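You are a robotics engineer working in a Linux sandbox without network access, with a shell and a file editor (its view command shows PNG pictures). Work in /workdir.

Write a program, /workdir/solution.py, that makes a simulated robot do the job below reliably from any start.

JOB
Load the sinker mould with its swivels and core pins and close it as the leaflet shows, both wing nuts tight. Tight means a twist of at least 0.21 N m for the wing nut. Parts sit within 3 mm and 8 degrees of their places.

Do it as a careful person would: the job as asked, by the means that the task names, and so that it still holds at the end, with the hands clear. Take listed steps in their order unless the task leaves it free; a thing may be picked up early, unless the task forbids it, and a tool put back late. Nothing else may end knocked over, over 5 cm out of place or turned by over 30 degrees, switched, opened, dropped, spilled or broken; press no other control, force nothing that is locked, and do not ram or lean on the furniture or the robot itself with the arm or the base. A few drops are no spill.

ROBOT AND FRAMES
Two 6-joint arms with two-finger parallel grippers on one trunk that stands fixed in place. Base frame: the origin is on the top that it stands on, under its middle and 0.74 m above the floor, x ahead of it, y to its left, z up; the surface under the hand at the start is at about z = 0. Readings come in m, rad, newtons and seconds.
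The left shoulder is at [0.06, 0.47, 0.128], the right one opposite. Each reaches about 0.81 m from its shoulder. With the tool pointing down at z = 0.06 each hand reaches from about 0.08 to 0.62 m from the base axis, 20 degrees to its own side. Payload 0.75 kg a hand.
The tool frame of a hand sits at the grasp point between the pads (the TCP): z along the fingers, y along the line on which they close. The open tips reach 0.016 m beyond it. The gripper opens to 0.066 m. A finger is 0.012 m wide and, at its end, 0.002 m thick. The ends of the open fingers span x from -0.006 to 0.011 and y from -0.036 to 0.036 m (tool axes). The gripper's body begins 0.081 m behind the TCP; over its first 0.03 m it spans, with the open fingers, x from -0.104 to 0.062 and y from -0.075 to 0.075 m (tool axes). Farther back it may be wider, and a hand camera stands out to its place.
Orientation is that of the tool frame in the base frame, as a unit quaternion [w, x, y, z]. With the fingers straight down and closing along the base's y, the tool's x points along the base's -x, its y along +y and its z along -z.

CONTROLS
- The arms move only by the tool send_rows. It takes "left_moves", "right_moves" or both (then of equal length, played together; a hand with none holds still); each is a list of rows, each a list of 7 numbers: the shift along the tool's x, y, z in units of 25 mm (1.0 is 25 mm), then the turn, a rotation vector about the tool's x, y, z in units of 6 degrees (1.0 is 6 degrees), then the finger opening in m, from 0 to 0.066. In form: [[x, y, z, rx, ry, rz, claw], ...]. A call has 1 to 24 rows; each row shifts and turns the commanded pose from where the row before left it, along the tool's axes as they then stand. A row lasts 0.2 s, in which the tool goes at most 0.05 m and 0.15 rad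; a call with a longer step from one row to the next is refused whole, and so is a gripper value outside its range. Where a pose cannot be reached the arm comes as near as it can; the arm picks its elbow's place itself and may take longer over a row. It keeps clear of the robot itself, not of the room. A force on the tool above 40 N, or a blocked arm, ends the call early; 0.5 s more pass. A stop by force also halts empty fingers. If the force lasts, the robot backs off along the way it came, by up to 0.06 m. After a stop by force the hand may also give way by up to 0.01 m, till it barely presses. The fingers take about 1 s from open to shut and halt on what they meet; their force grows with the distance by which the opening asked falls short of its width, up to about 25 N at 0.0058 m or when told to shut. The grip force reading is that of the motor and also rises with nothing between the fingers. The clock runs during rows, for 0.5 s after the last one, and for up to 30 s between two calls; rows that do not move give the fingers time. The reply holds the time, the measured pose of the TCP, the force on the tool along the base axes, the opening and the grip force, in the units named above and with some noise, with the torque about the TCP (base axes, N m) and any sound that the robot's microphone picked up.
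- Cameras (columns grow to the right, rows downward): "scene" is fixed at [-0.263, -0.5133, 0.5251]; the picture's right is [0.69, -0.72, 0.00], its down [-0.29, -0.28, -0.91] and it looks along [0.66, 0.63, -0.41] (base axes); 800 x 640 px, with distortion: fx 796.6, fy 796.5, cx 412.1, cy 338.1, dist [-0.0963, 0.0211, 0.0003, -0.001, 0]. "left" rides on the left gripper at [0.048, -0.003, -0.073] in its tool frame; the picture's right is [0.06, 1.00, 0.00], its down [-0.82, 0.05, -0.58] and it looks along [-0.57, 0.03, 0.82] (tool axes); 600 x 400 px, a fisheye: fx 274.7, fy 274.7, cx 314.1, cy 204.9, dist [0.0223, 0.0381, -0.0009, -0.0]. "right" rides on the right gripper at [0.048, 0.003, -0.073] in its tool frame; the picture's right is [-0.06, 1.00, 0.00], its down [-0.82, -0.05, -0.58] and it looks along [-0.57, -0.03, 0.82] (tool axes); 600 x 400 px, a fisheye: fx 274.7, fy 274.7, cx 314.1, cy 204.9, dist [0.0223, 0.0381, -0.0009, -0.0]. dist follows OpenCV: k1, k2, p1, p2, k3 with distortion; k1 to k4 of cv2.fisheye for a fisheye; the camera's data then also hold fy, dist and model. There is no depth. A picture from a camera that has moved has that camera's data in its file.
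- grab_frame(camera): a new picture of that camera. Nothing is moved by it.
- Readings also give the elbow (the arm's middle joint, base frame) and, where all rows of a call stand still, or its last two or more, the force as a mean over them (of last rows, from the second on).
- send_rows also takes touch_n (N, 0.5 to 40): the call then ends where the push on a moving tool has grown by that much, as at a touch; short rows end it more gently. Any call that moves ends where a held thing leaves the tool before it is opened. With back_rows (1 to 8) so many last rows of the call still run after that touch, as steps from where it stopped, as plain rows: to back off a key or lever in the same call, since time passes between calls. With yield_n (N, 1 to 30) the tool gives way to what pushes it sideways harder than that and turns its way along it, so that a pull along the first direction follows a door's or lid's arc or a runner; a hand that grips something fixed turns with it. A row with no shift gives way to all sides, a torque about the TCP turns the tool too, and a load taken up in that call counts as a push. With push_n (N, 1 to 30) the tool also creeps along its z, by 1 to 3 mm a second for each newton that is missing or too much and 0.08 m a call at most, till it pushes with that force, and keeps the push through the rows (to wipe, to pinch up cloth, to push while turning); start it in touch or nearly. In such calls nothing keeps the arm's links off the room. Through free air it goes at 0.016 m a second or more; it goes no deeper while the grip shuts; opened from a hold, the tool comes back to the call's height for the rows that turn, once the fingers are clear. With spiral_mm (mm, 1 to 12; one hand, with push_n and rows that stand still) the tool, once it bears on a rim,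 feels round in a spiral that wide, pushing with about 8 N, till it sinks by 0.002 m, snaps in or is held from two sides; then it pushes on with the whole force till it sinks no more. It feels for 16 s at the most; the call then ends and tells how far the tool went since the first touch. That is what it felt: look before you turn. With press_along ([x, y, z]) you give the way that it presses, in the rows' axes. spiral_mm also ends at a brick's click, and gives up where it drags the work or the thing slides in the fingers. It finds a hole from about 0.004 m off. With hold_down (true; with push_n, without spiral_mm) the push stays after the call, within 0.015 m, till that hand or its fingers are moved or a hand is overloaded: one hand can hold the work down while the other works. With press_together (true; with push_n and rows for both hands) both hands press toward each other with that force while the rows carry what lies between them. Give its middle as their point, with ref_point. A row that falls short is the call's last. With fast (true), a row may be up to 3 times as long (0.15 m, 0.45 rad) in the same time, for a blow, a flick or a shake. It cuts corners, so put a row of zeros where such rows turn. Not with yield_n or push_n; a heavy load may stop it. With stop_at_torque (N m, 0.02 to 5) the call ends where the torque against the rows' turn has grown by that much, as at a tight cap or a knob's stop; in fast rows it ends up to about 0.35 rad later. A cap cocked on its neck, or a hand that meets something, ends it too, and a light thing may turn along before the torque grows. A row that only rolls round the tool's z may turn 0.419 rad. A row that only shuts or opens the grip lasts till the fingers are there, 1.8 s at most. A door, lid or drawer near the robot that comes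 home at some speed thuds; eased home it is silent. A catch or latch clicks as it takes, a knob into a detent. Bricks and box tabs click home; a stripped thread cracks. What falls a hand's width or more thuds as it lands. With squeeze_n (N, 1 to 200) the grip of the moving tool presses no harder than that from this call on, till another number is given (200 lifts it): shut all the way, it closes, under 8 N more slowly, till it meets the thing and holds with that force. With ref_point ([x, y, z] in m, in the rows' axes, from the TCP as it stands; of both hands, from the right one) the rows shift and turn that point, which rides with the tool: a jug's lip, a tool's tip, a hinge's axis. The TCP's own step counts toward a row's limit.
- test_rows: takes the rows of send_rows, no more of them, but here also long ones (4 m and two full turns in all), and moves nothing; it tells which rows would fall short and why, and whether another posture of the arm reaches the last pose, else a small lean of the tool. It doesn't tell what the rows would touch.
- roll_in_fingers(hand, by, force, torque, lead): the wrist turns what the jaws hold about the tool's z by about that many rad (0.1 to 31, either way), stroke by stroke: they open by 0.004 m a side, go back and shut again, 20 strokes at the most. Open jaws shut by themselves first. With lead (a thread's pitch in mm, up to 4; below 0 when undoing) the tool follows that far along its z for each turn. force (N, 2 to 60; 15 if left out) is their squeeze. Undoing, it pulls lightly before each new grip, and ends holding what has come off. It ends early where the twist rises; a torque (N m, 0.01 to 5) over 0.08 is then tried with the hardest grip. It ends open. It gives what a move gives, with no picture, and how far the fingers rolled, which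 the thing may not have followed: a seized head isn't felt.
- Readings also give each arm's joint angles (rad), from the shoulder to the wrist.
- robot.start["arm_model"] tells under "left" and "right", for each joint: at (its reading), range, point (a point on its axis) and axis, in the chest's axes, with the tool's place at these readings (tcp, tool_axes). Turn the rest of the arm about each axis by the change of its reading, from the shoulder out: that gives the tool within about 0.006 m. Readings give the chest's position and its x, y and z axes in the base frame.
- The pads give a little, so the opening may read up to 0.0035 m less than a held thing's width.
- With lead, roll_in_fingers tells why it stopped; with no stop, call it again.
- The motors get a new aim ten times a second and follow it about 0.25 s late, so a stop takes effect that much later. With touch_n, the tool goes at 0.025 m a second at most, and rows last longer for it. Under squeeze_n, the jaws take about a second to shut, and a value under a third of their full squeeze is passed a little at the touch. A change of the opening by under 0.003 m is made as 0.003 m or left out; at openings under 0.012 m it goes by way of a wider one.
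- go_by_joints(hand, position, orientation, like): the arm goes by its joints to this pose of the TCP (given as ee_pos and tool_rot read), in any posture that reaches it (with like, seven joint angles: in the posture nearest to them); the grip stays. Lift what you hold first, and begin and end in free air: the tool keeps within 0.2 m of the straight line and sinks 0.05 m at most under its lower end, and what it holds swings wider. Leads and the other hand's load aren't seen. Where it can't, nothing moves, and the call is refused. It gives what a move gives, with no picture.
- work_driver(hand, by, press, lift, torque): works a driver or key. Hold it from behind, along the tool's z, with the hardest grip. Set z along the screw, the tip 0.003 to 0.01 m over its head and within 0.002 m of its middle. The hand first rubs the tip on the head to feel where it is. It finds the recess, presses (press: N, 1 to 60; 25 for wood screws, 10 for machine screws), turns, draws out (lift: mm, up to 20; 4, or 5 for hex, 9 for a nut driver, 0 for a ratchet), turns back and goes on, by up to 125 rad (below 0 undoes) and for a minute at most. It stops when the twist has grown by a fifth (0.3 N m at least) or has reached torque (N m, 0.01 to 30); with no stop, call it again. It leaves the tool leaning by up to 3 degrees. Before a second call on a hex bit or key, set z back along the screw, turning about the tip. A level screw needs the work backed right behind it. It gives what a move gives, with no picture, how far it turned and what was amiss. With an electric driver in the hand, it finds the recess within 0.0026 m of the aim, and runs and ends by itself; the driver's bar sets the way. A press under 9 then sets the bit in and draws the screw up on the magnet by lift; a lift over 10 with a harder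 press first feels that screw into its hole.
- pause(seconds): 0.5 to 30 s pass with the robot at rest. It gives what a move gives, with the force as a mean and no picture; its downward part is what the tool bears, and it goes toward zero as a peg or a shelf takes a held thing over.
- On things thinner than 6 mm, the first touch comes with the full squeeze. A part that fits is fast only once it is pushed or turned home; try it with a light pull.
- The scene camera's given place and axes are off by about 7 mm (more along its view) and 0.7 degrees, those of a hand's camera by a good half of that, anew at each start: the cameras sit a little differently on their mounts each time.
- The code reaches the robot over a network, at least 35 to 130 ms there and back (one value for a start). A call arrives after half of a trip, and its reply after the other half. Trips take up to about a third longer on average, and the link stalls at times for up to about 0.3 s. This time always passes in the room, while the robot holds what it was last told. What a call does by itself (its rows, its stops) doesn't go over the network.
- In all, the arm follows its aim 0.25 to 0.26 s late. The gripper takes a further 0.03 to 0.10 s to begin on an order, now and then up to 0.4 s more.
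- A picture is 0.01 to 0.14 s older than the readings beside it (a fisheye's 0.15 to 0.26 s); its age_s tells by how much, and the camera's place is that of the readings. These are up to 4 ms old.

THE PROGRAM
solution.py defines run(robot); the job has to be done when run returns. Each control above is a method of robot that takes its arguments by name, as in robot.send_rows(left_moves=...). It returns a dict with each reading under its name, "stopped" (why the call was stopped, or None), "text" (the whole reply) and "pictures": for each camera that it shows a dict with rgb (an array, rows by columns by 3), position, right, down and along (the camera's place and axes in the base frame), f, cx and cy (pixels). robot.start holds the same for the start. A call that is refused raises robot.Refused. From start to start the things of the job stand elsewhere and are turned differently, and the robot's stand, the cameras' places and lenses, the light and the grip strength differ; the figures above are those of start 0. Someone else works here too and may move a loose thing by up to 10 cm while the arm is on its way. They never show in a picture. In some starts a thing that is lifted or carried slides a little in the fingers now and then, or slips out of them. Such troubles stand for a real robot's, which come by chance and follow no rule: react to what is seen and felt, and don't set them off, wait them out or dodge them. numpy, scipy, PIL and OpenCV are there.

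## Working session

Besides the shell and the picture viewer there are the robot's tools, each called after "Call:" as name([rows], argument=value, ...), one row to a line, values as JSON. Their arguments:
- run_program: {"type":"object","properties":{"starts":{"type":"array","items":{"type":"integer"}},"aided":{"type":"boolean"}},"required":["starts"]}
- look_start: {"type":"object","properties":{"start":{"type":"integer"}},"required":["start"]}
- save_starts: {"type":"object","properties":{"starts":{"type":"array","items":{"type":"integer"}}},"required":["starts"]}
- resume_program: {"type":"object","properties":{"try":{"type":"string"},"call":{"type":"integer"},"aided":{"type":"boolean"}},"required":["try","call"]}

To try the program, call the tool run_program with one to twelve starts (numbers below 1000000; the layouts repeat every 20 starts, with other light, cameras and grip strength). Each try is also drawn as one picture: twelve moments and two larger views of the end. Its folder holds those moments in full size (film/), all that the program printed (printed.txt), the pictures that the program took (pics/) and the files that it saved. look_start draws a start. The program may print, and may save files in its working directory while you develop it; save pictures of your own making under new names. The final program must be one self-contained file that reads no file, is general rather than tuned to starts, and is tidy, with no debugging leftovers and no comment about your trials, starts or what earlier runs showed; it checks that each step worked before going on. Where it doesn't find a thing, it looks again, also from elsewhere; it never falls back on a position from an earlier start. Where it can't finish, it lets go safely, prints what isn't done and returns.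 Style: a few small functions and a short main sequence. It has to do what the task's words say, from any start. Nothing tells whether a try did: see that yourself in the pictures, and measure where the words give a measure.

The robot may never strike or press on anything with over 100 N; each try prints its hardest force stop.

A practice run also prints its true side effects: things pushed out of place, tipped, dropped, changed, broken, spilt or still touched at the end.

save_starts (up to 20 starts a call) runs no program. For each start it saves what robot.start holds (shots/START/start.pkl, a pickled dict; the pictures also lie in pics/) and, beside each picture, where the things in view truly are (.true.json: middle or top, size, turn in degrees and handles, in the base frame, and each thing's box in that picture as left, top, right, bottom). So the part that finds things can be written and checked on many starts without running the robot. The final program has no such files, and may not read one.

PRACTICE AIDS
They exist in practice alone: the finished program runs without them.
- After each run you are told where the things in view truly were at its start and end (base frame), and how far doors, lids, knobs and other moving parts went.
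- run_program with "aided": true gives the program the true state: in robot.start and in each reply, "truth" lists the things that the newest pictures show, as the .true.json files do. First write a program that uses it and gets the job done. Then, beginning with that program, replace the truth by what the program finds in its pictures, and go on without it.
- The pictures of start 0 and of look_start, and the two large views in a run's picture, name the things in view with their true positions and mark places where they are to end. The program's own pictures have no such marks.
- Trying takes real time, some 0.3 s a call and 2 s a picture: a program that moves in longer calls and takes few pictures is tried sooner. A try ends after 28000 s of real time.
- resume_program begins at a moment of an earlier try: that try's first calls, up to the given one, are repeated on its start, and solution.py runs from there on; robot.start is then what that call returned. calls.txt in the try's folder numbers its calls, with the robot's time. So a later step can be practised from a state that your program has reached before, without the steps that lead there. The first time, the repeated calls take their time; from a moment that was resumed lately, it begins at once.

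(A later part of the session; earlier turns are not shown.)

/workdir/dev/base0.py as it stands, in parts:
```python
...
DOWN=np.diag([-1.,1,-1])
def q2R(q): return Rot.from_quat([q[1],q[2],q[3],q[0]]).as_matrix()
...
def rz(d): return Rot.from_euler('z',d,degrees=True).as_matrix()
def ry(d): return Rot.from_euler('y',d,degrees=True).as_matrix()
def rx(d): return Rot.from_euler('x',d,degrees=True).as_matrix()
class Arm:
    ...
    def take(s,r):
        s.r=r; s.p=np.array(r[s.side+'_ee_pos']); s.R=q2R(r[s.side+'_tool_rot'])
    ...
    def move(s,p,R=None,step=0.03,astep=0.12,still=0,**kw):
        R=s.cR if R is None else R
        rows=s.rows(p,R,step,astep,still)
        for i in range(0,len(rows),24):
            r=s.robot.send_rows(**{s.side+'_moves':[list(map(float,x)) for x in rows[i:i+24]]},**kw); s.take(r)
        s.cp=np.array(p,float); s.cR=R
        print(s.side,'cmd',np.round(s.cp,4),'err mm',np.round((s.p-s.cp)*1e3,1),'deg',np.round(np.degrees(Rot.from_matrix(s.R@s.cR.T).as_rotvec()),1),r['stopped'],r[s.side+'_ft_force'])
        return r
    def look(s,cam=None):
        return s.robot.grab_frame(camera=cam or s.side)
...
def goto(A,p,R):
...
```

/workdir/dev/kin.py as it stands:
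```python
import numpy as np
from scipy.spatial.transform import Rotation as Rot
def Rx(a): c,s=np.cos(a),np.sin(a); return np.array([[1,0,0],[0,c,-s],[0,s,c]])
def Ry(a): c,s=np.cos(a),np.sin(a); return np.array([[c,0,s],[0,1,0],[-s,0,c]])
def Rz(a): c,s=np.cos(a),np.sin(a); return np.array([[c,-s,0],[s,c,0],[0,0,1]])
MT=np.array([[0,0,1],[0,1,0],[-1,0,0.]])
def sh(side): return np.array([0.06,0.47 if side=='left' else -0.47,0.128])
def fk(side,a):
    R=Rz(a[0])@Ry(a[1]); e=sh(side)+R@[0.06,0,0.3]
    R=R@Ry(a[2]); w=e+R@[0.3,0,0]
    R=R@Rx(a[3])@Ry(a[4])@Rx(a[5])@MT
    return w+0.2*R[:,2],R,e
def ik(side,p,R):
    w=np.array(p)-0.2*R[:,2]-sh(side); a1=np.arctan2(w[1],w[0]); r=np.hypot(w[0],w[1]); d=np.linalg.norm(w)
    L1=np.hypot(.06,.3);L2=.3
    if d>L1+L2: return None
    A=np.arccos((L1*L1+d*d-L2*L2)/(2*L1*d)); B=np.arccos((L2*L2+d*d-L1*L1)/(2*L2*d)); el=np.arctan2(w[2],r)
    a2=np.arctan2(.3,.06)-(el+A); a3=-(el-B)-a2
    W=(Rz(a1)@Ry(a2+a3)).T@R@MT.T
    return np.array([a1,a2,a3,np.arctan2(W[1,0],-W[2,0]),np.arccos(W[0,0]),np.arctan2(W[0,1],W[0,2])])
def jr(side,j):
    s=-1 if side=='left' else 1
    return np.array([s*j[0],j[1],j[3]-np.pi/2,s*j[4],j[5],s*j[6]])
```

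View /tmp/a.png

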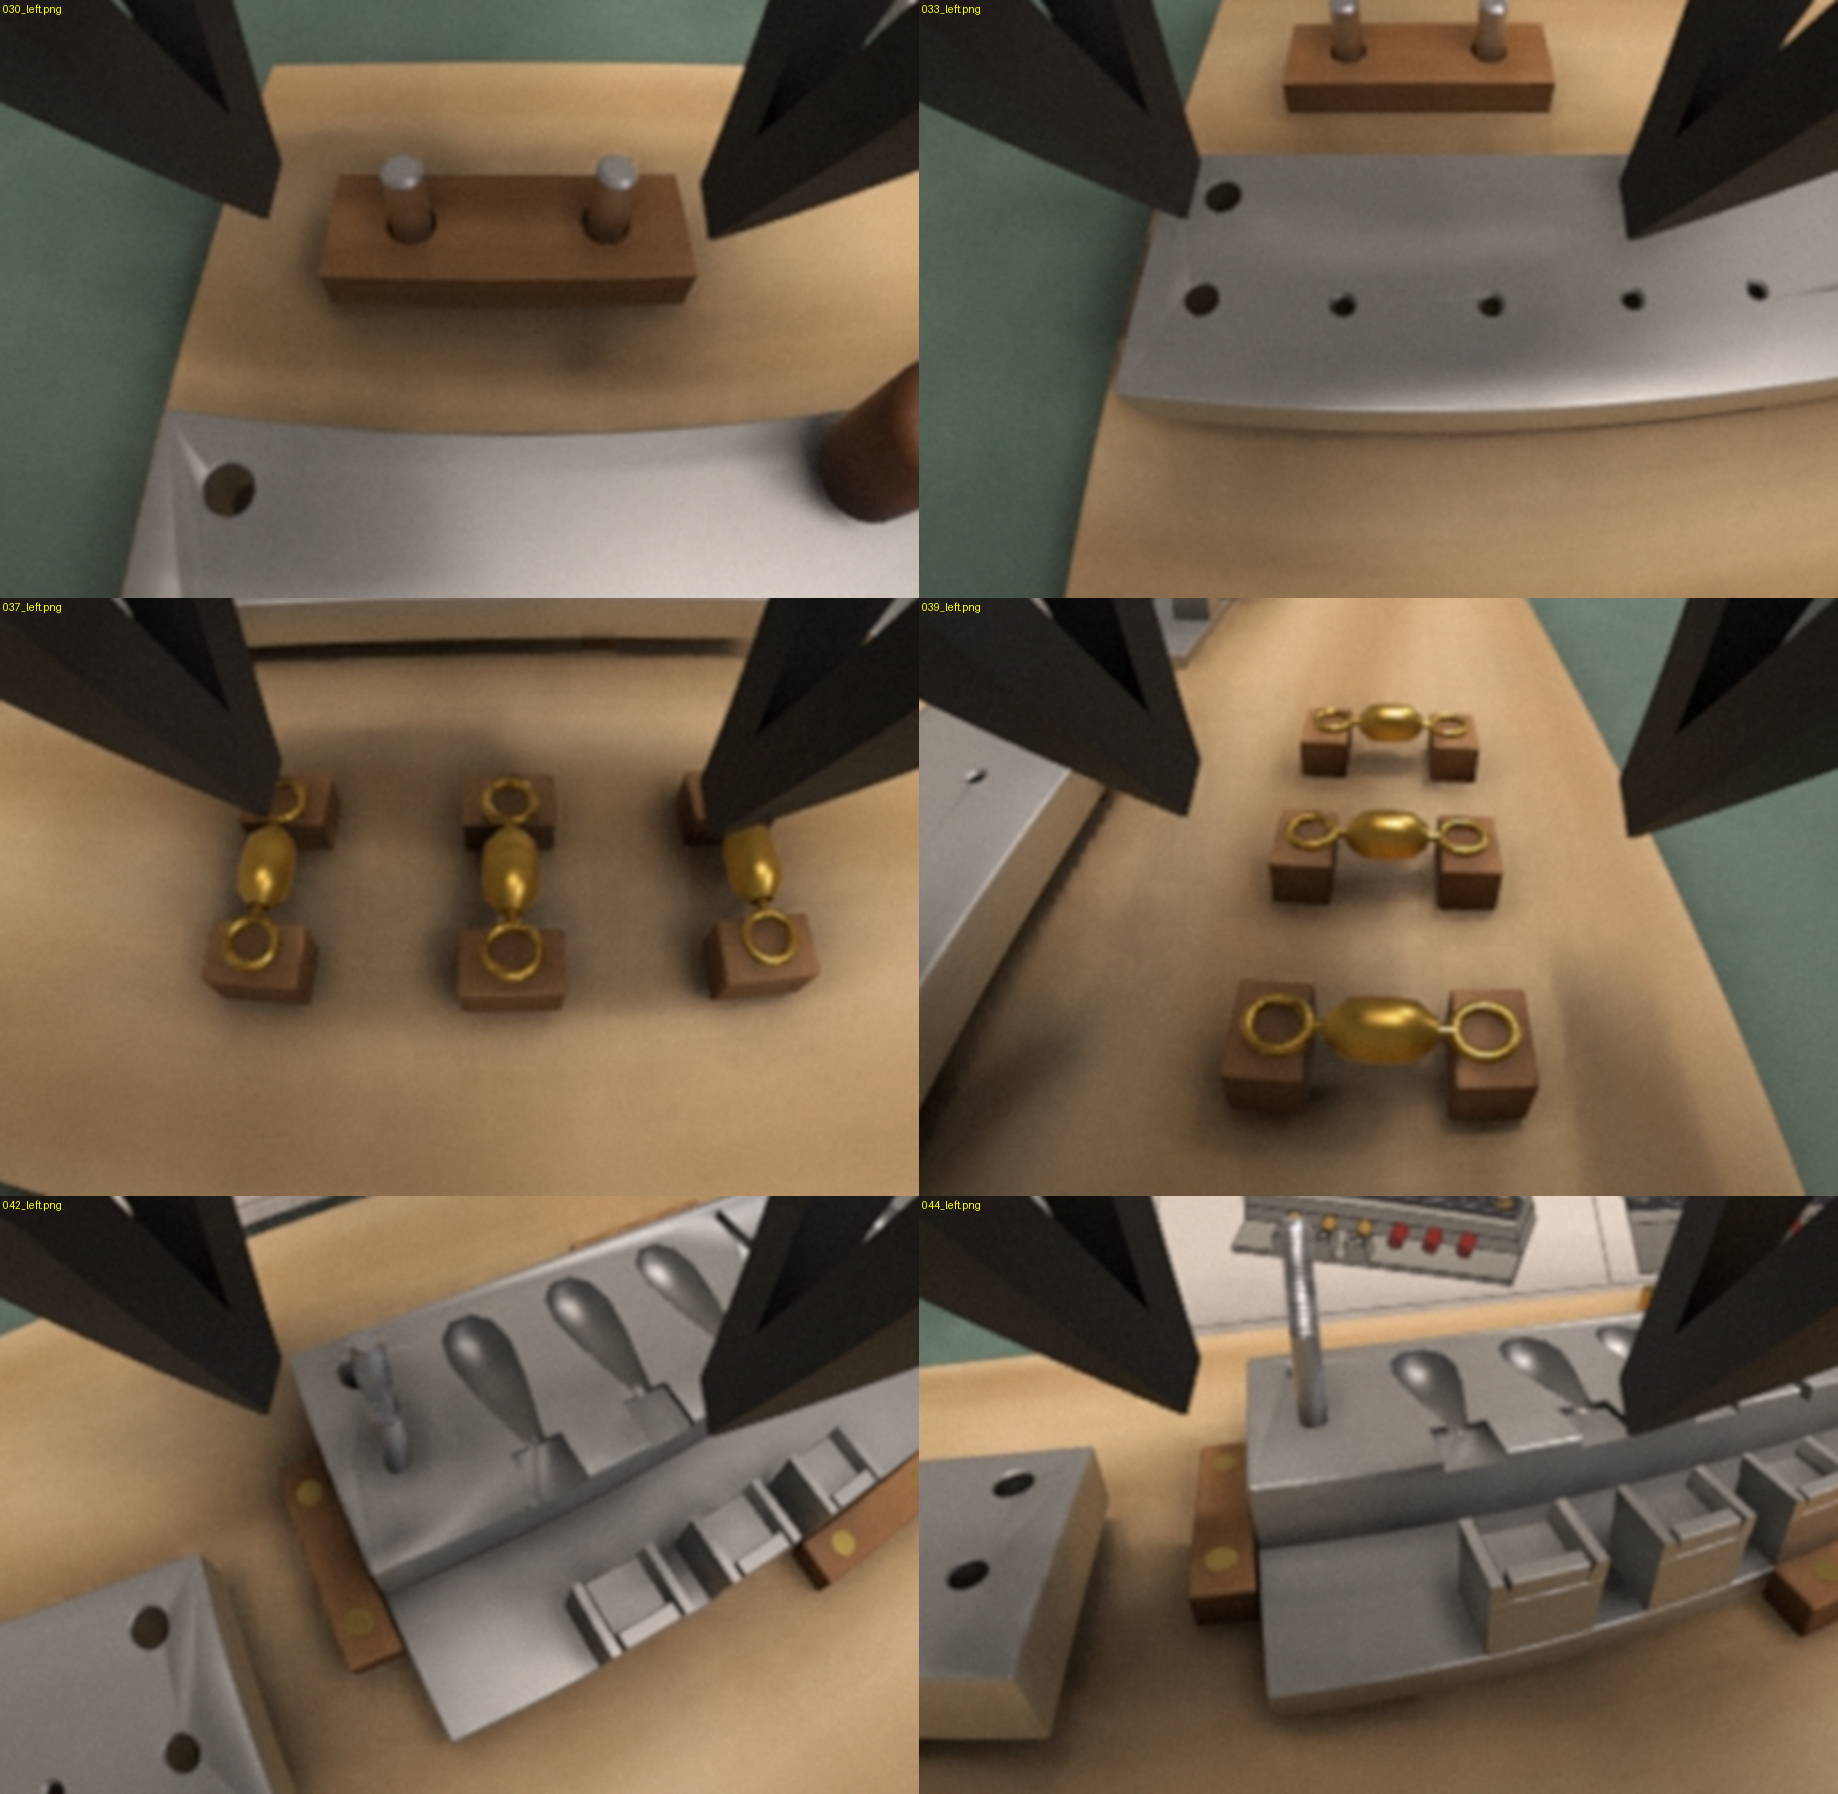

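```bash
cd /workdir; rm /tmp/a.png; cat > dev/plot.py <<'E'
import numpy as np,cv2
COL=[(0,0,0),(0,0,255),(255,0,0),(0,160,0),(200,0,200),(0,150,200)]
def panel(series,w=500,h=300,title='',dots=False):
    im=np.full((h,w,3),255,np.uint8)
    S=[(np.arange(len(s)),np.array(s,float)) if not isinstance(s,tuple) else (np.array(s[0],float),np.array(s[1],float)) for s in series]
    x0=min(s[0].min() for s in S);x1=max(s[0].max() for s in S);y0=min(s[1].min() for s in S);y1=max(s[1].max() for s in S)+1e-9
    X=lambda x:(45+(x-x0)/(x1-x0+1e-12)*(w-55)); Y=lambda y:(h-18-(y-y0)/(y1-y0)*(h-36))
    for t in np.linspace(y0,y1,7): cv2.line(im,(45,int(Y(t))),(w,int(Y(t))),(220,)*3); cv2.putText(im,'%.3g'%t,(0,int(Y(t))+4),0,.38,(0,0,0))
    for t in np.linspace(x0,x1,6): cv2.putText(im,'%.3g'%t,(int(X(t))-20,h-3),0,.38,(0,0,0))
    for (x,y),c in zip(S,COL*5):
        P=np.c_[X(x),Y(y)].astype(np.int32)
        if not dots: cv2.polylines(im,[P],False,c,1,cv2.LINE_AA)
        for p in P: cv2.circle(im,tuple(map(int,p)),1,c,-1)
    cv2.putText(im,title,(50,12),0,.45,(0,0,0)); return im
def grid(ims,cols,out='/tmp/a.png'):
    h=max(i.shape[0] for i in ims);w=max(i.shape[1] for i in ims)
    W=np.zeros((h*((len(ims)+cols-1)//cols),w*min(cols,len(ims)),3),np.uint8)
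    for k,i in enumerate(ims): W[k//cols*h:k//cols*h+i.shape[0],k%cols*w:k%cols*w+i.shape[1]]=i
    cv2.imwrite(out,W)
E
python3 - <<'E'
import sys,pickle; sys.path.insert(0,'/workdir/dev')
from kin import *; from base0 import q2R; from plot import *
log=pickle.load(open('runs/005_start14/log.pkl','rb'))
C=np.array([ik('left',l[1],l[2]) for l in log]); Q=np.array([ik('left',l[3]['left_ee_pos'],q2R(l[3]['left_tool_rot'])) for l in log]); Q2=np.array([jr('left',l[3]['left_joint angles']) for l in log])
grid([panel([(X[:,j]-C[0,j])*1e3 for X in (C,Q,Q2)],750,330,str(j)) for j in range(6)],2)
E
```

```text
(no output)
```

View /tmp/a.png

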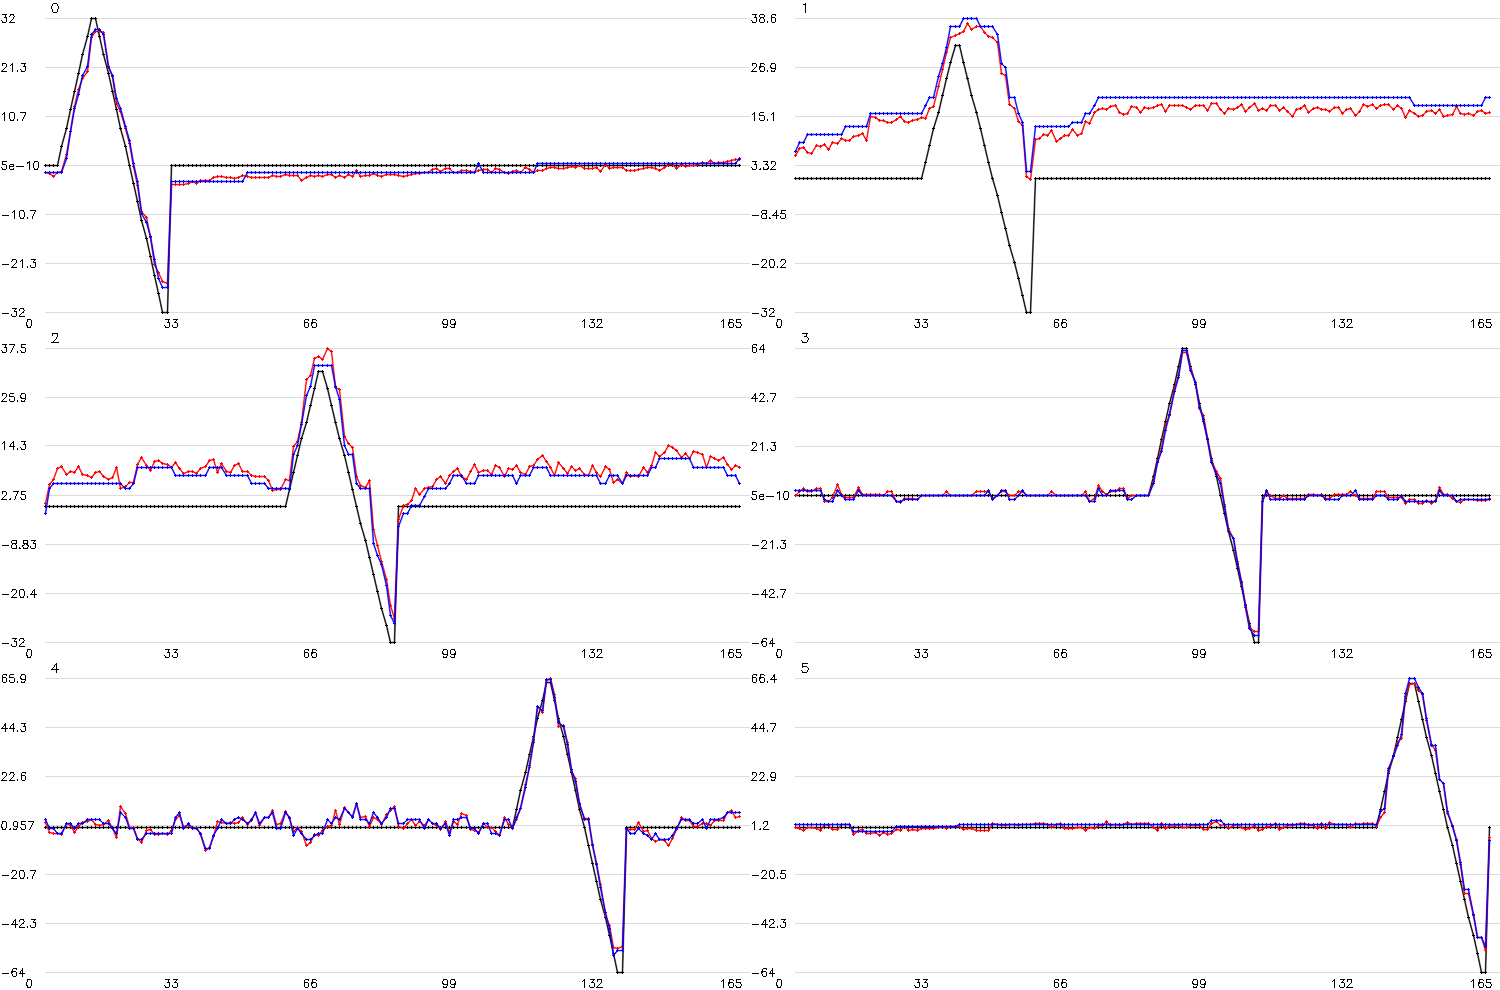

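```bash
cd /workdir; cat dev/base0.py dev/kin.py > solution.py; cat >> solution.py <<'E'
def run(robot):
    L=Arm(robot,'left'); Rr=Arm(robot,'right'); log=[]
    goto(Rr,[0.25,-0.35,0.25],DOWN)
    A=L
    def rec(tag,r):
        log.append((tag,A.cp.copy(),A.cR.copy(),{k:v for k,v in r.items() if k not in('pictures','truth')}))
    def mv(d,still=0,n=1,**kw):
        d=np.array(d)*1e-3; rows=[[*(A.cR.T@d/n/0.025),0,0,0,0.066]]*n+[[0]*6+[0.066]]*still
        r=robot.send_rows(left_moves=[list(map(float,x)) for x in rows],**kw); A.take(r); A.cp=A.cp+d; return r
    r=goto(L,[0.38,0.15,0.16],DOWN); rec('g',r)
    for i in range(12): rec('pause',robot.pause(seconds=0.5))
    for i in range(12): rec('still',mv([0,0,0]))
    for i in range(8): rec('still5',mv([0,0,0],4))
    for i in range(20): rec('tiny',mv([0,0.1,0]))
    for i in range(20): rec('y.5',mv([0,-0.5,0]))
    for i in range(20): rec('z-1',mv([0,0,-1]))
    for i in range(15): rec('z-1 n4',mv([0,0,-1],n=4))
    for i in range(15): rec('z-1 touch',mv([0,0,-1],touch_n=15))
    for i in range(6): rec('pause',robot.pause(seconds=0.5))
    for i in range(25): rec('z+1',mv([0,0,1]))
    for i in range(6): rec('pause',robot.pause(seconds=0.5))
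    pickle.dump(log,open('log.pkl','wb'))
E
```

```text
(no output)
```

Call:
run_program(starts=[14,1])

```text
start 14: the program ran to its end; ended at 150 s after 161 calls; force stops 0; side effects: none; picture: runs/006_start14/film.png
truly, at the start (base frame, m): locating dowel middle [0.445, 0.34, 0.035], turned -90.0 degrees; locating dowel middle [0.445, 0.3, 0.035], turned -90.0 degrees; barrel swivel middle [0.275, 0.265, 0.03], turned -90.0 degrees; barrel swivel middle [0.275, 0.22, 0.03], turned -90.0 degrees; barrel swivel middle [0.275, 0.175, 0.03], turned -90.0 degrees; core pin middle [0.289, -0.155, 0.031], turned -90.0 degrees; core pin middle [0.289, -0.2, 0.031], turned -90.0 degrees; core pin middle [0.289, -0.245, 0.031], turned -90.0 degrees; upper mould half middle [0.37, 0.265, 0.047], turned -90.0 degrees; sprue plate middle [0.455, -0.245, 0.03], turned -90.0 degrees; spacer collar middle [0.482, -0.031, 0.023], turned 137.0 degrees; spacer collar middle [0.412, -0.159, 0.023], turned -26.0 degrees; wing nut middle [0.36, -0.231, 0.023], turned -73.0 degrees; wing nut middle [0.301, -0.361, 0.023], turned -39.0 degrees; lower mould half middle [0.393, 0.01, 0.049], turned -90.0 degrees; mould project board middle [0.36, 0.01, 0.017], turned -90.0 degrees
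truly, at the end (base frame, m): locating dowel middle [0.445, 0.34, 0.035], turned -90.0 degrees; barrel swivel middle [0.275, 0.265, 0.03], turned -90.0 degrees; barrel swivel middle [0.275, 0.22, 0.03], turned -90.0 degrees; barrel swivel middle [0.275, 0.175, 0.03], turned -90.0 degrees; core pin middle [0.289, -0.155, 0.031], turned -90.0 degrees; core pin middle [0.289, -0.2, 0.031], turned -90.0 degrees; core pin middle [0.289, -0.245, 0.031], turned -90.0 degrees; upper mould half middle [0.37, 0.265, 0.047], turned -90.0 degrees; sprue plate middle [0.455, -0.245, 0.03], turned -90.0 degrees; spacer collar middle [0.482, -0.031, 0.023], turned 137.0 degrees; spacer collar middle [0.412, -0.159, 0.023], turned -26.0 degrees; wing nut middle [0.36, -0.231, 0.023], turned -73.0 degrees; wing nut middle [0.301, -0.361, 0.023], turned -39.0 degrees; lower mould half middle [0.393, 0.01, 0.049], turned -90.0 degrees; mould project board middle [0.36, 0.01, 0.017], turned -90.0 degrees; mould leaflet middle [0.627, -0.041, 0.133], turned -91.0 degrees
right goto [ 0.25 -0.35  0.25] err mm [ 1.2  2.8 -2.9] deg [-0.5  0.6  0.1] None [4.2, 4.8, 4.6] 1.4
left goto [0.38 0.15 0.16] err mm [-0.3  0.8 -3.5] deg [0.5 0.5 0.2] None [1.3, 0.4, 2.9] 2.5

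start 1: the program ran to its end; ended at 148 s after 161 calls; force stops 0; side effects: none; picture: runs/006_start1/film.png
truly, at the start (base frame, m): locating dowel middle [0.445, 0.34, 0.035], turned -90.0 degrees; locating dowel middle [0.445, 0.3, 0.035], turned -90.0 degrees; barrel swivel middle [0.275, 0.265, 0.03], turned -90.0 degrees; barrel swivel middle [0.275, 0.22, 0.03], turned -90.0 degrees; barrel swivel middle [0.275, 0.175, 0.03], turned -90.0 degrees; core pin middle [0.289, -0.155, 0.031], turned -90.0 degrees; core pin middle [0.289, -0.2, 0.031], turned -90.0 degrees; core pin middle [0.289, -0.245, 0.031], turned -90.0 degrees; upper mould half middle [0.37, 0.265, 0.047], turned -90.0 degrees; sprue plate middle [0.455, -0.245, 0.03], turned -90.0 degrees; spacer collar middle [0.391, -0.178, 0.023], turned -46.0 degrees; spacer collar middle [0.486, -0.098, 0.023], turned 16.0 degrees; wing nut middle [0.409, -0.347, 0.023], turned 171.0 degrees; wing nut middle [0.326, -0.355, 0.023], turned -125.0 degrees; lower mould half middle [0.393, 0.01, 0.049], turned -90.0 degrees; mould project board middle [0.36, 0.01, 0.017], turned -90.0 degrees
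truly, at the end (base frame, m): locating dowel middle [0.445, 0.34, 0.035], turned -90.0 degrees; locating dowel middle [0.445, 0.3, 0.035], turned -90.0 degrees; barrel swivel middle [0.275, 0.265, 0.03], turned -90.0 degrees; barrel swivel middle [0.275, 0.22, 0.03], turned -90.0 degrees; barrel swivel middle [0.275, 0.175, 0.03], turned -90.0 degrees; core pin middle [0.289, -0.155, 0.031], turned -90.0 degrees; core pin middle [0.289, -0.2, 0.031], turned -90.0 degrees; core pin middle [0.289, -0.245, 0.031], turned -90.0 degrees; upper mould half middle [0.37, 0.265, 0.047], turned -90.0 degrees; sprue plate middle [0.455, -0.245, 0.03], turned -90.0 degrees; spacer collar middle [0.391, -0.178, 0.023], turned -46.0 degrees; spacer collar middle [0.486, -0.098, 0.023], turned 16.0 degrees; wing nut middle [0.409, -0.347, 0.023], turned 171.0 degrees; wing nut middle [0.326, -0.355, 0.023], turned -125.0 degrees; lower mould half middle [0.393, 0.01, 0.049], turned -90.0 degrees; mould project board middle [0.36, 0.01, 0.017], turned -90.0 degrees
right goto [ 0.25 -0.35  0.25] err mm [ 1.   2.2 -3.2] deg [-0.3  0.3 -0.1] None [3.6, 3.7, 3.5] 1.4
left goto [0.38 0.15 0.16] err mm [ -0.2  -0.7 -14.6] deg [1.4 1.5 0.2] None [8.6, -8.5, 0.1] 2.6
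```

```bash
cd /workdir; ls -l --time-style=full-iso runs/00[67]*/{log.pkl,solution.py}; python3 - <<'E'
import sys,pickle,glob; sys.path.insert(0,'/workdir/dev')
from kin import *; from base0 import q2R; from plot import *
ims=[]
for f in sorted(glob.glob('runs/00[67]*/log.pkl')):
    log=pickle.load(open(f,'rb'))
    C=np.array([ik('left',l[1],l[2]) for l in log]); Q=np.array([ik('left',l[3]['left_ee_pos'],q2R(l[3]['left_tool_rot'])) for l in log])
    E=np.array([l[3]['left_ee_pos']-l[1] for l in log])*1e3; F=np.array([l[3]['left_ft_force'] for l in log])
    ims+=[panel(list(E.T),800,300,'err xyz (k r b)'),panel(list((Q-C).T*1e3),800,300,'joint err'),panel(list(F.T),800,300,'force')]
    t=[l[0] for l in log]; print([(i,x,log[i][3]['clock']) for i,x in enumerate(t) if x!=t[i-1]])
grid([ims[i] for i in (0,3,1,4,2,5)],2)
E
```

```text
-rw-r--r-- 1 agent agent 323745 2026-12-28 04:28:00.059347295 +0000 runs/006_start1/log.pkl
-rw-r--r-- 1 agent agent   5031 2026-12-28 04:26:33.011618014 +0000 runs/006_start1/solution.py
-rw-r--r-- 1 agent agent 323808 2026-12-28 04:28:00.815309806 +0000 runs/006_start14/log.pkl
-rw-r--r-- 1 agent agent   5031 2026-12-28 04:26:33.240406177 +0000 runs/006_start14/solution.py
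[(0, 'g', 2.6), (1, 'pause', 3.7), (13, 'still', 16.4), (25, 'still5', 26.5), (33, 'tiny', 38.2), (53, 'y.5', 53.7), (73, 'z-1', 69.2), (93, 'z-1 n4', 85.3), (108, 'z-1 touch', 105.3), (123, 'pause', 117.2), (129, 'z+1', 123.4), (154, 'pause', 143.1)]
[(0, 'g', 2.5), (1, 'pause', 3.5), (13, 'still', 16.1), (25, 'still5', 26.3), (33, 'tiny', 38.2), (53, 'y.5', 54.1), (73, 'z-1', 69.7), (93, 'z-1 n4', 86.0), (108, 'z-1 touch', 106.1), (123, 'pause', 118.1), (129, 'z+1', 124.3), (154, 'pause', 144.1)]
```

View /tmp/a.png

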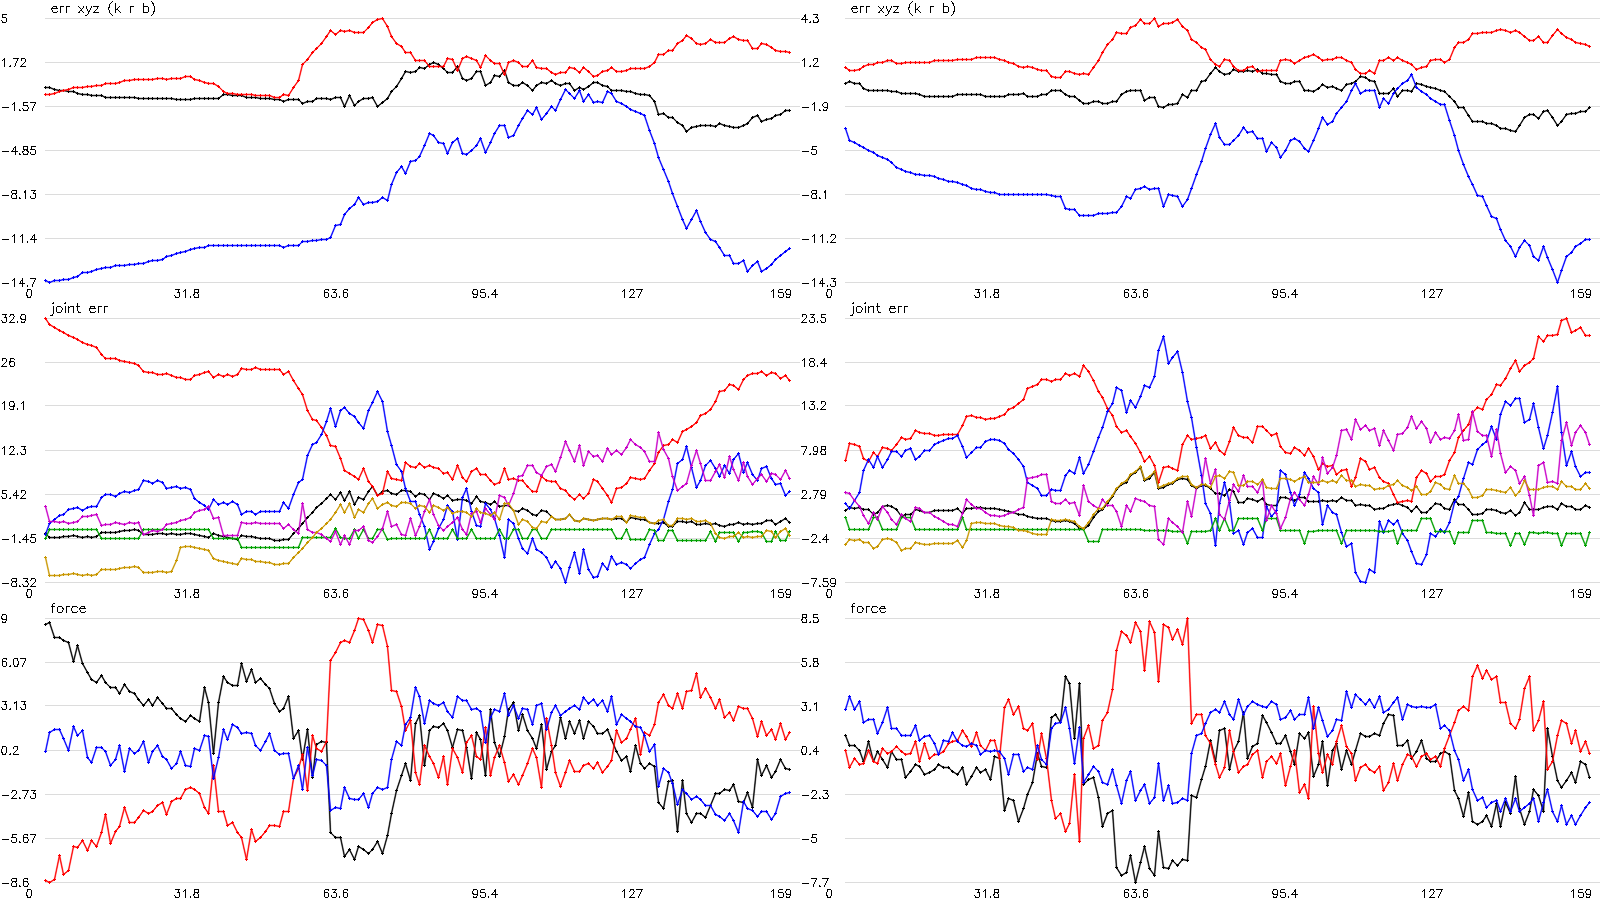

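```bash
cd /workdir
cat dev/base0.py dev/kin.py > solution.py; cat >> solution.py <<'E'
def run(robot):
    L=Arm(robot,'left'); Rr=Arm(robot,'right'); log=[]
    yb=[t for t in robot.start['truth'] if t['name'].startswith('lower')][0]['centre'][1]
    rng=np.random.default_rng(int(abs(robot.start['left_ee_pos'][1])*1e4))
    def rec(A,tag):
        r=robot.pause(seconds=0.5); A.take(r)
        p=A.look()['pictures'][A.side]
        log.append((A.side,tag,A.cp.copy(),A.cR.copy(),{k:v for k,v in r.items() if k not in('pictures','truth')},p))
    home={'left':[0.22,0.40,0.22],'right':[0.22,-0.40,0.22]}
    goto(Rr,home['right'],DOWN)
    for A in (L,Rr):
        s=1 if A is L else -1
        goto(A,[0.22,0.12*s,0.12],DOWN)
        for c in (0.066,0.05,0.035,0.02,0.008,0.0):
            A.claw=c; A.move(A.cp,still=5); rec(A,'finger')
        A.claw=0.066; A.move(A.cp,still=5)
        n=0
        while n<34:
            p=np.array([rng.uniform(0.27,0.45),yb+s*rng.uniform(-0.1,0.33),rng.uniform(0.085,0.16)])
            if abs(p[1]-yb)<0.26 and s>0 or abs(p[1]-yb)<0.16: p[2]=max(p[2],0.12 if p[0]>0.33 else 0.1)
            az=np.degrees(np.arctan2(p[1]-0.47*s,p[0]-0.06))
            R=rz(az)@ry(-rng.uniform(-10,28))@rx(rng.uniform(-10,10))@rz(-az+rng.uniform(-70,70)+az*0.5)@DOWN
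            w=p-0.2*R[:,2]-sh(A.side)
            if np.linalg.norm(w)>0.595: continue
            n+=1
            if goto(A,p+[0,0,0.008],R): rec(A,'view')
        goto(A,home[A.side],DOWN)
    pickle.dump((log,robot.start['truth']),open('log.pkl','wb'))
E
```

```text
(no output)
```

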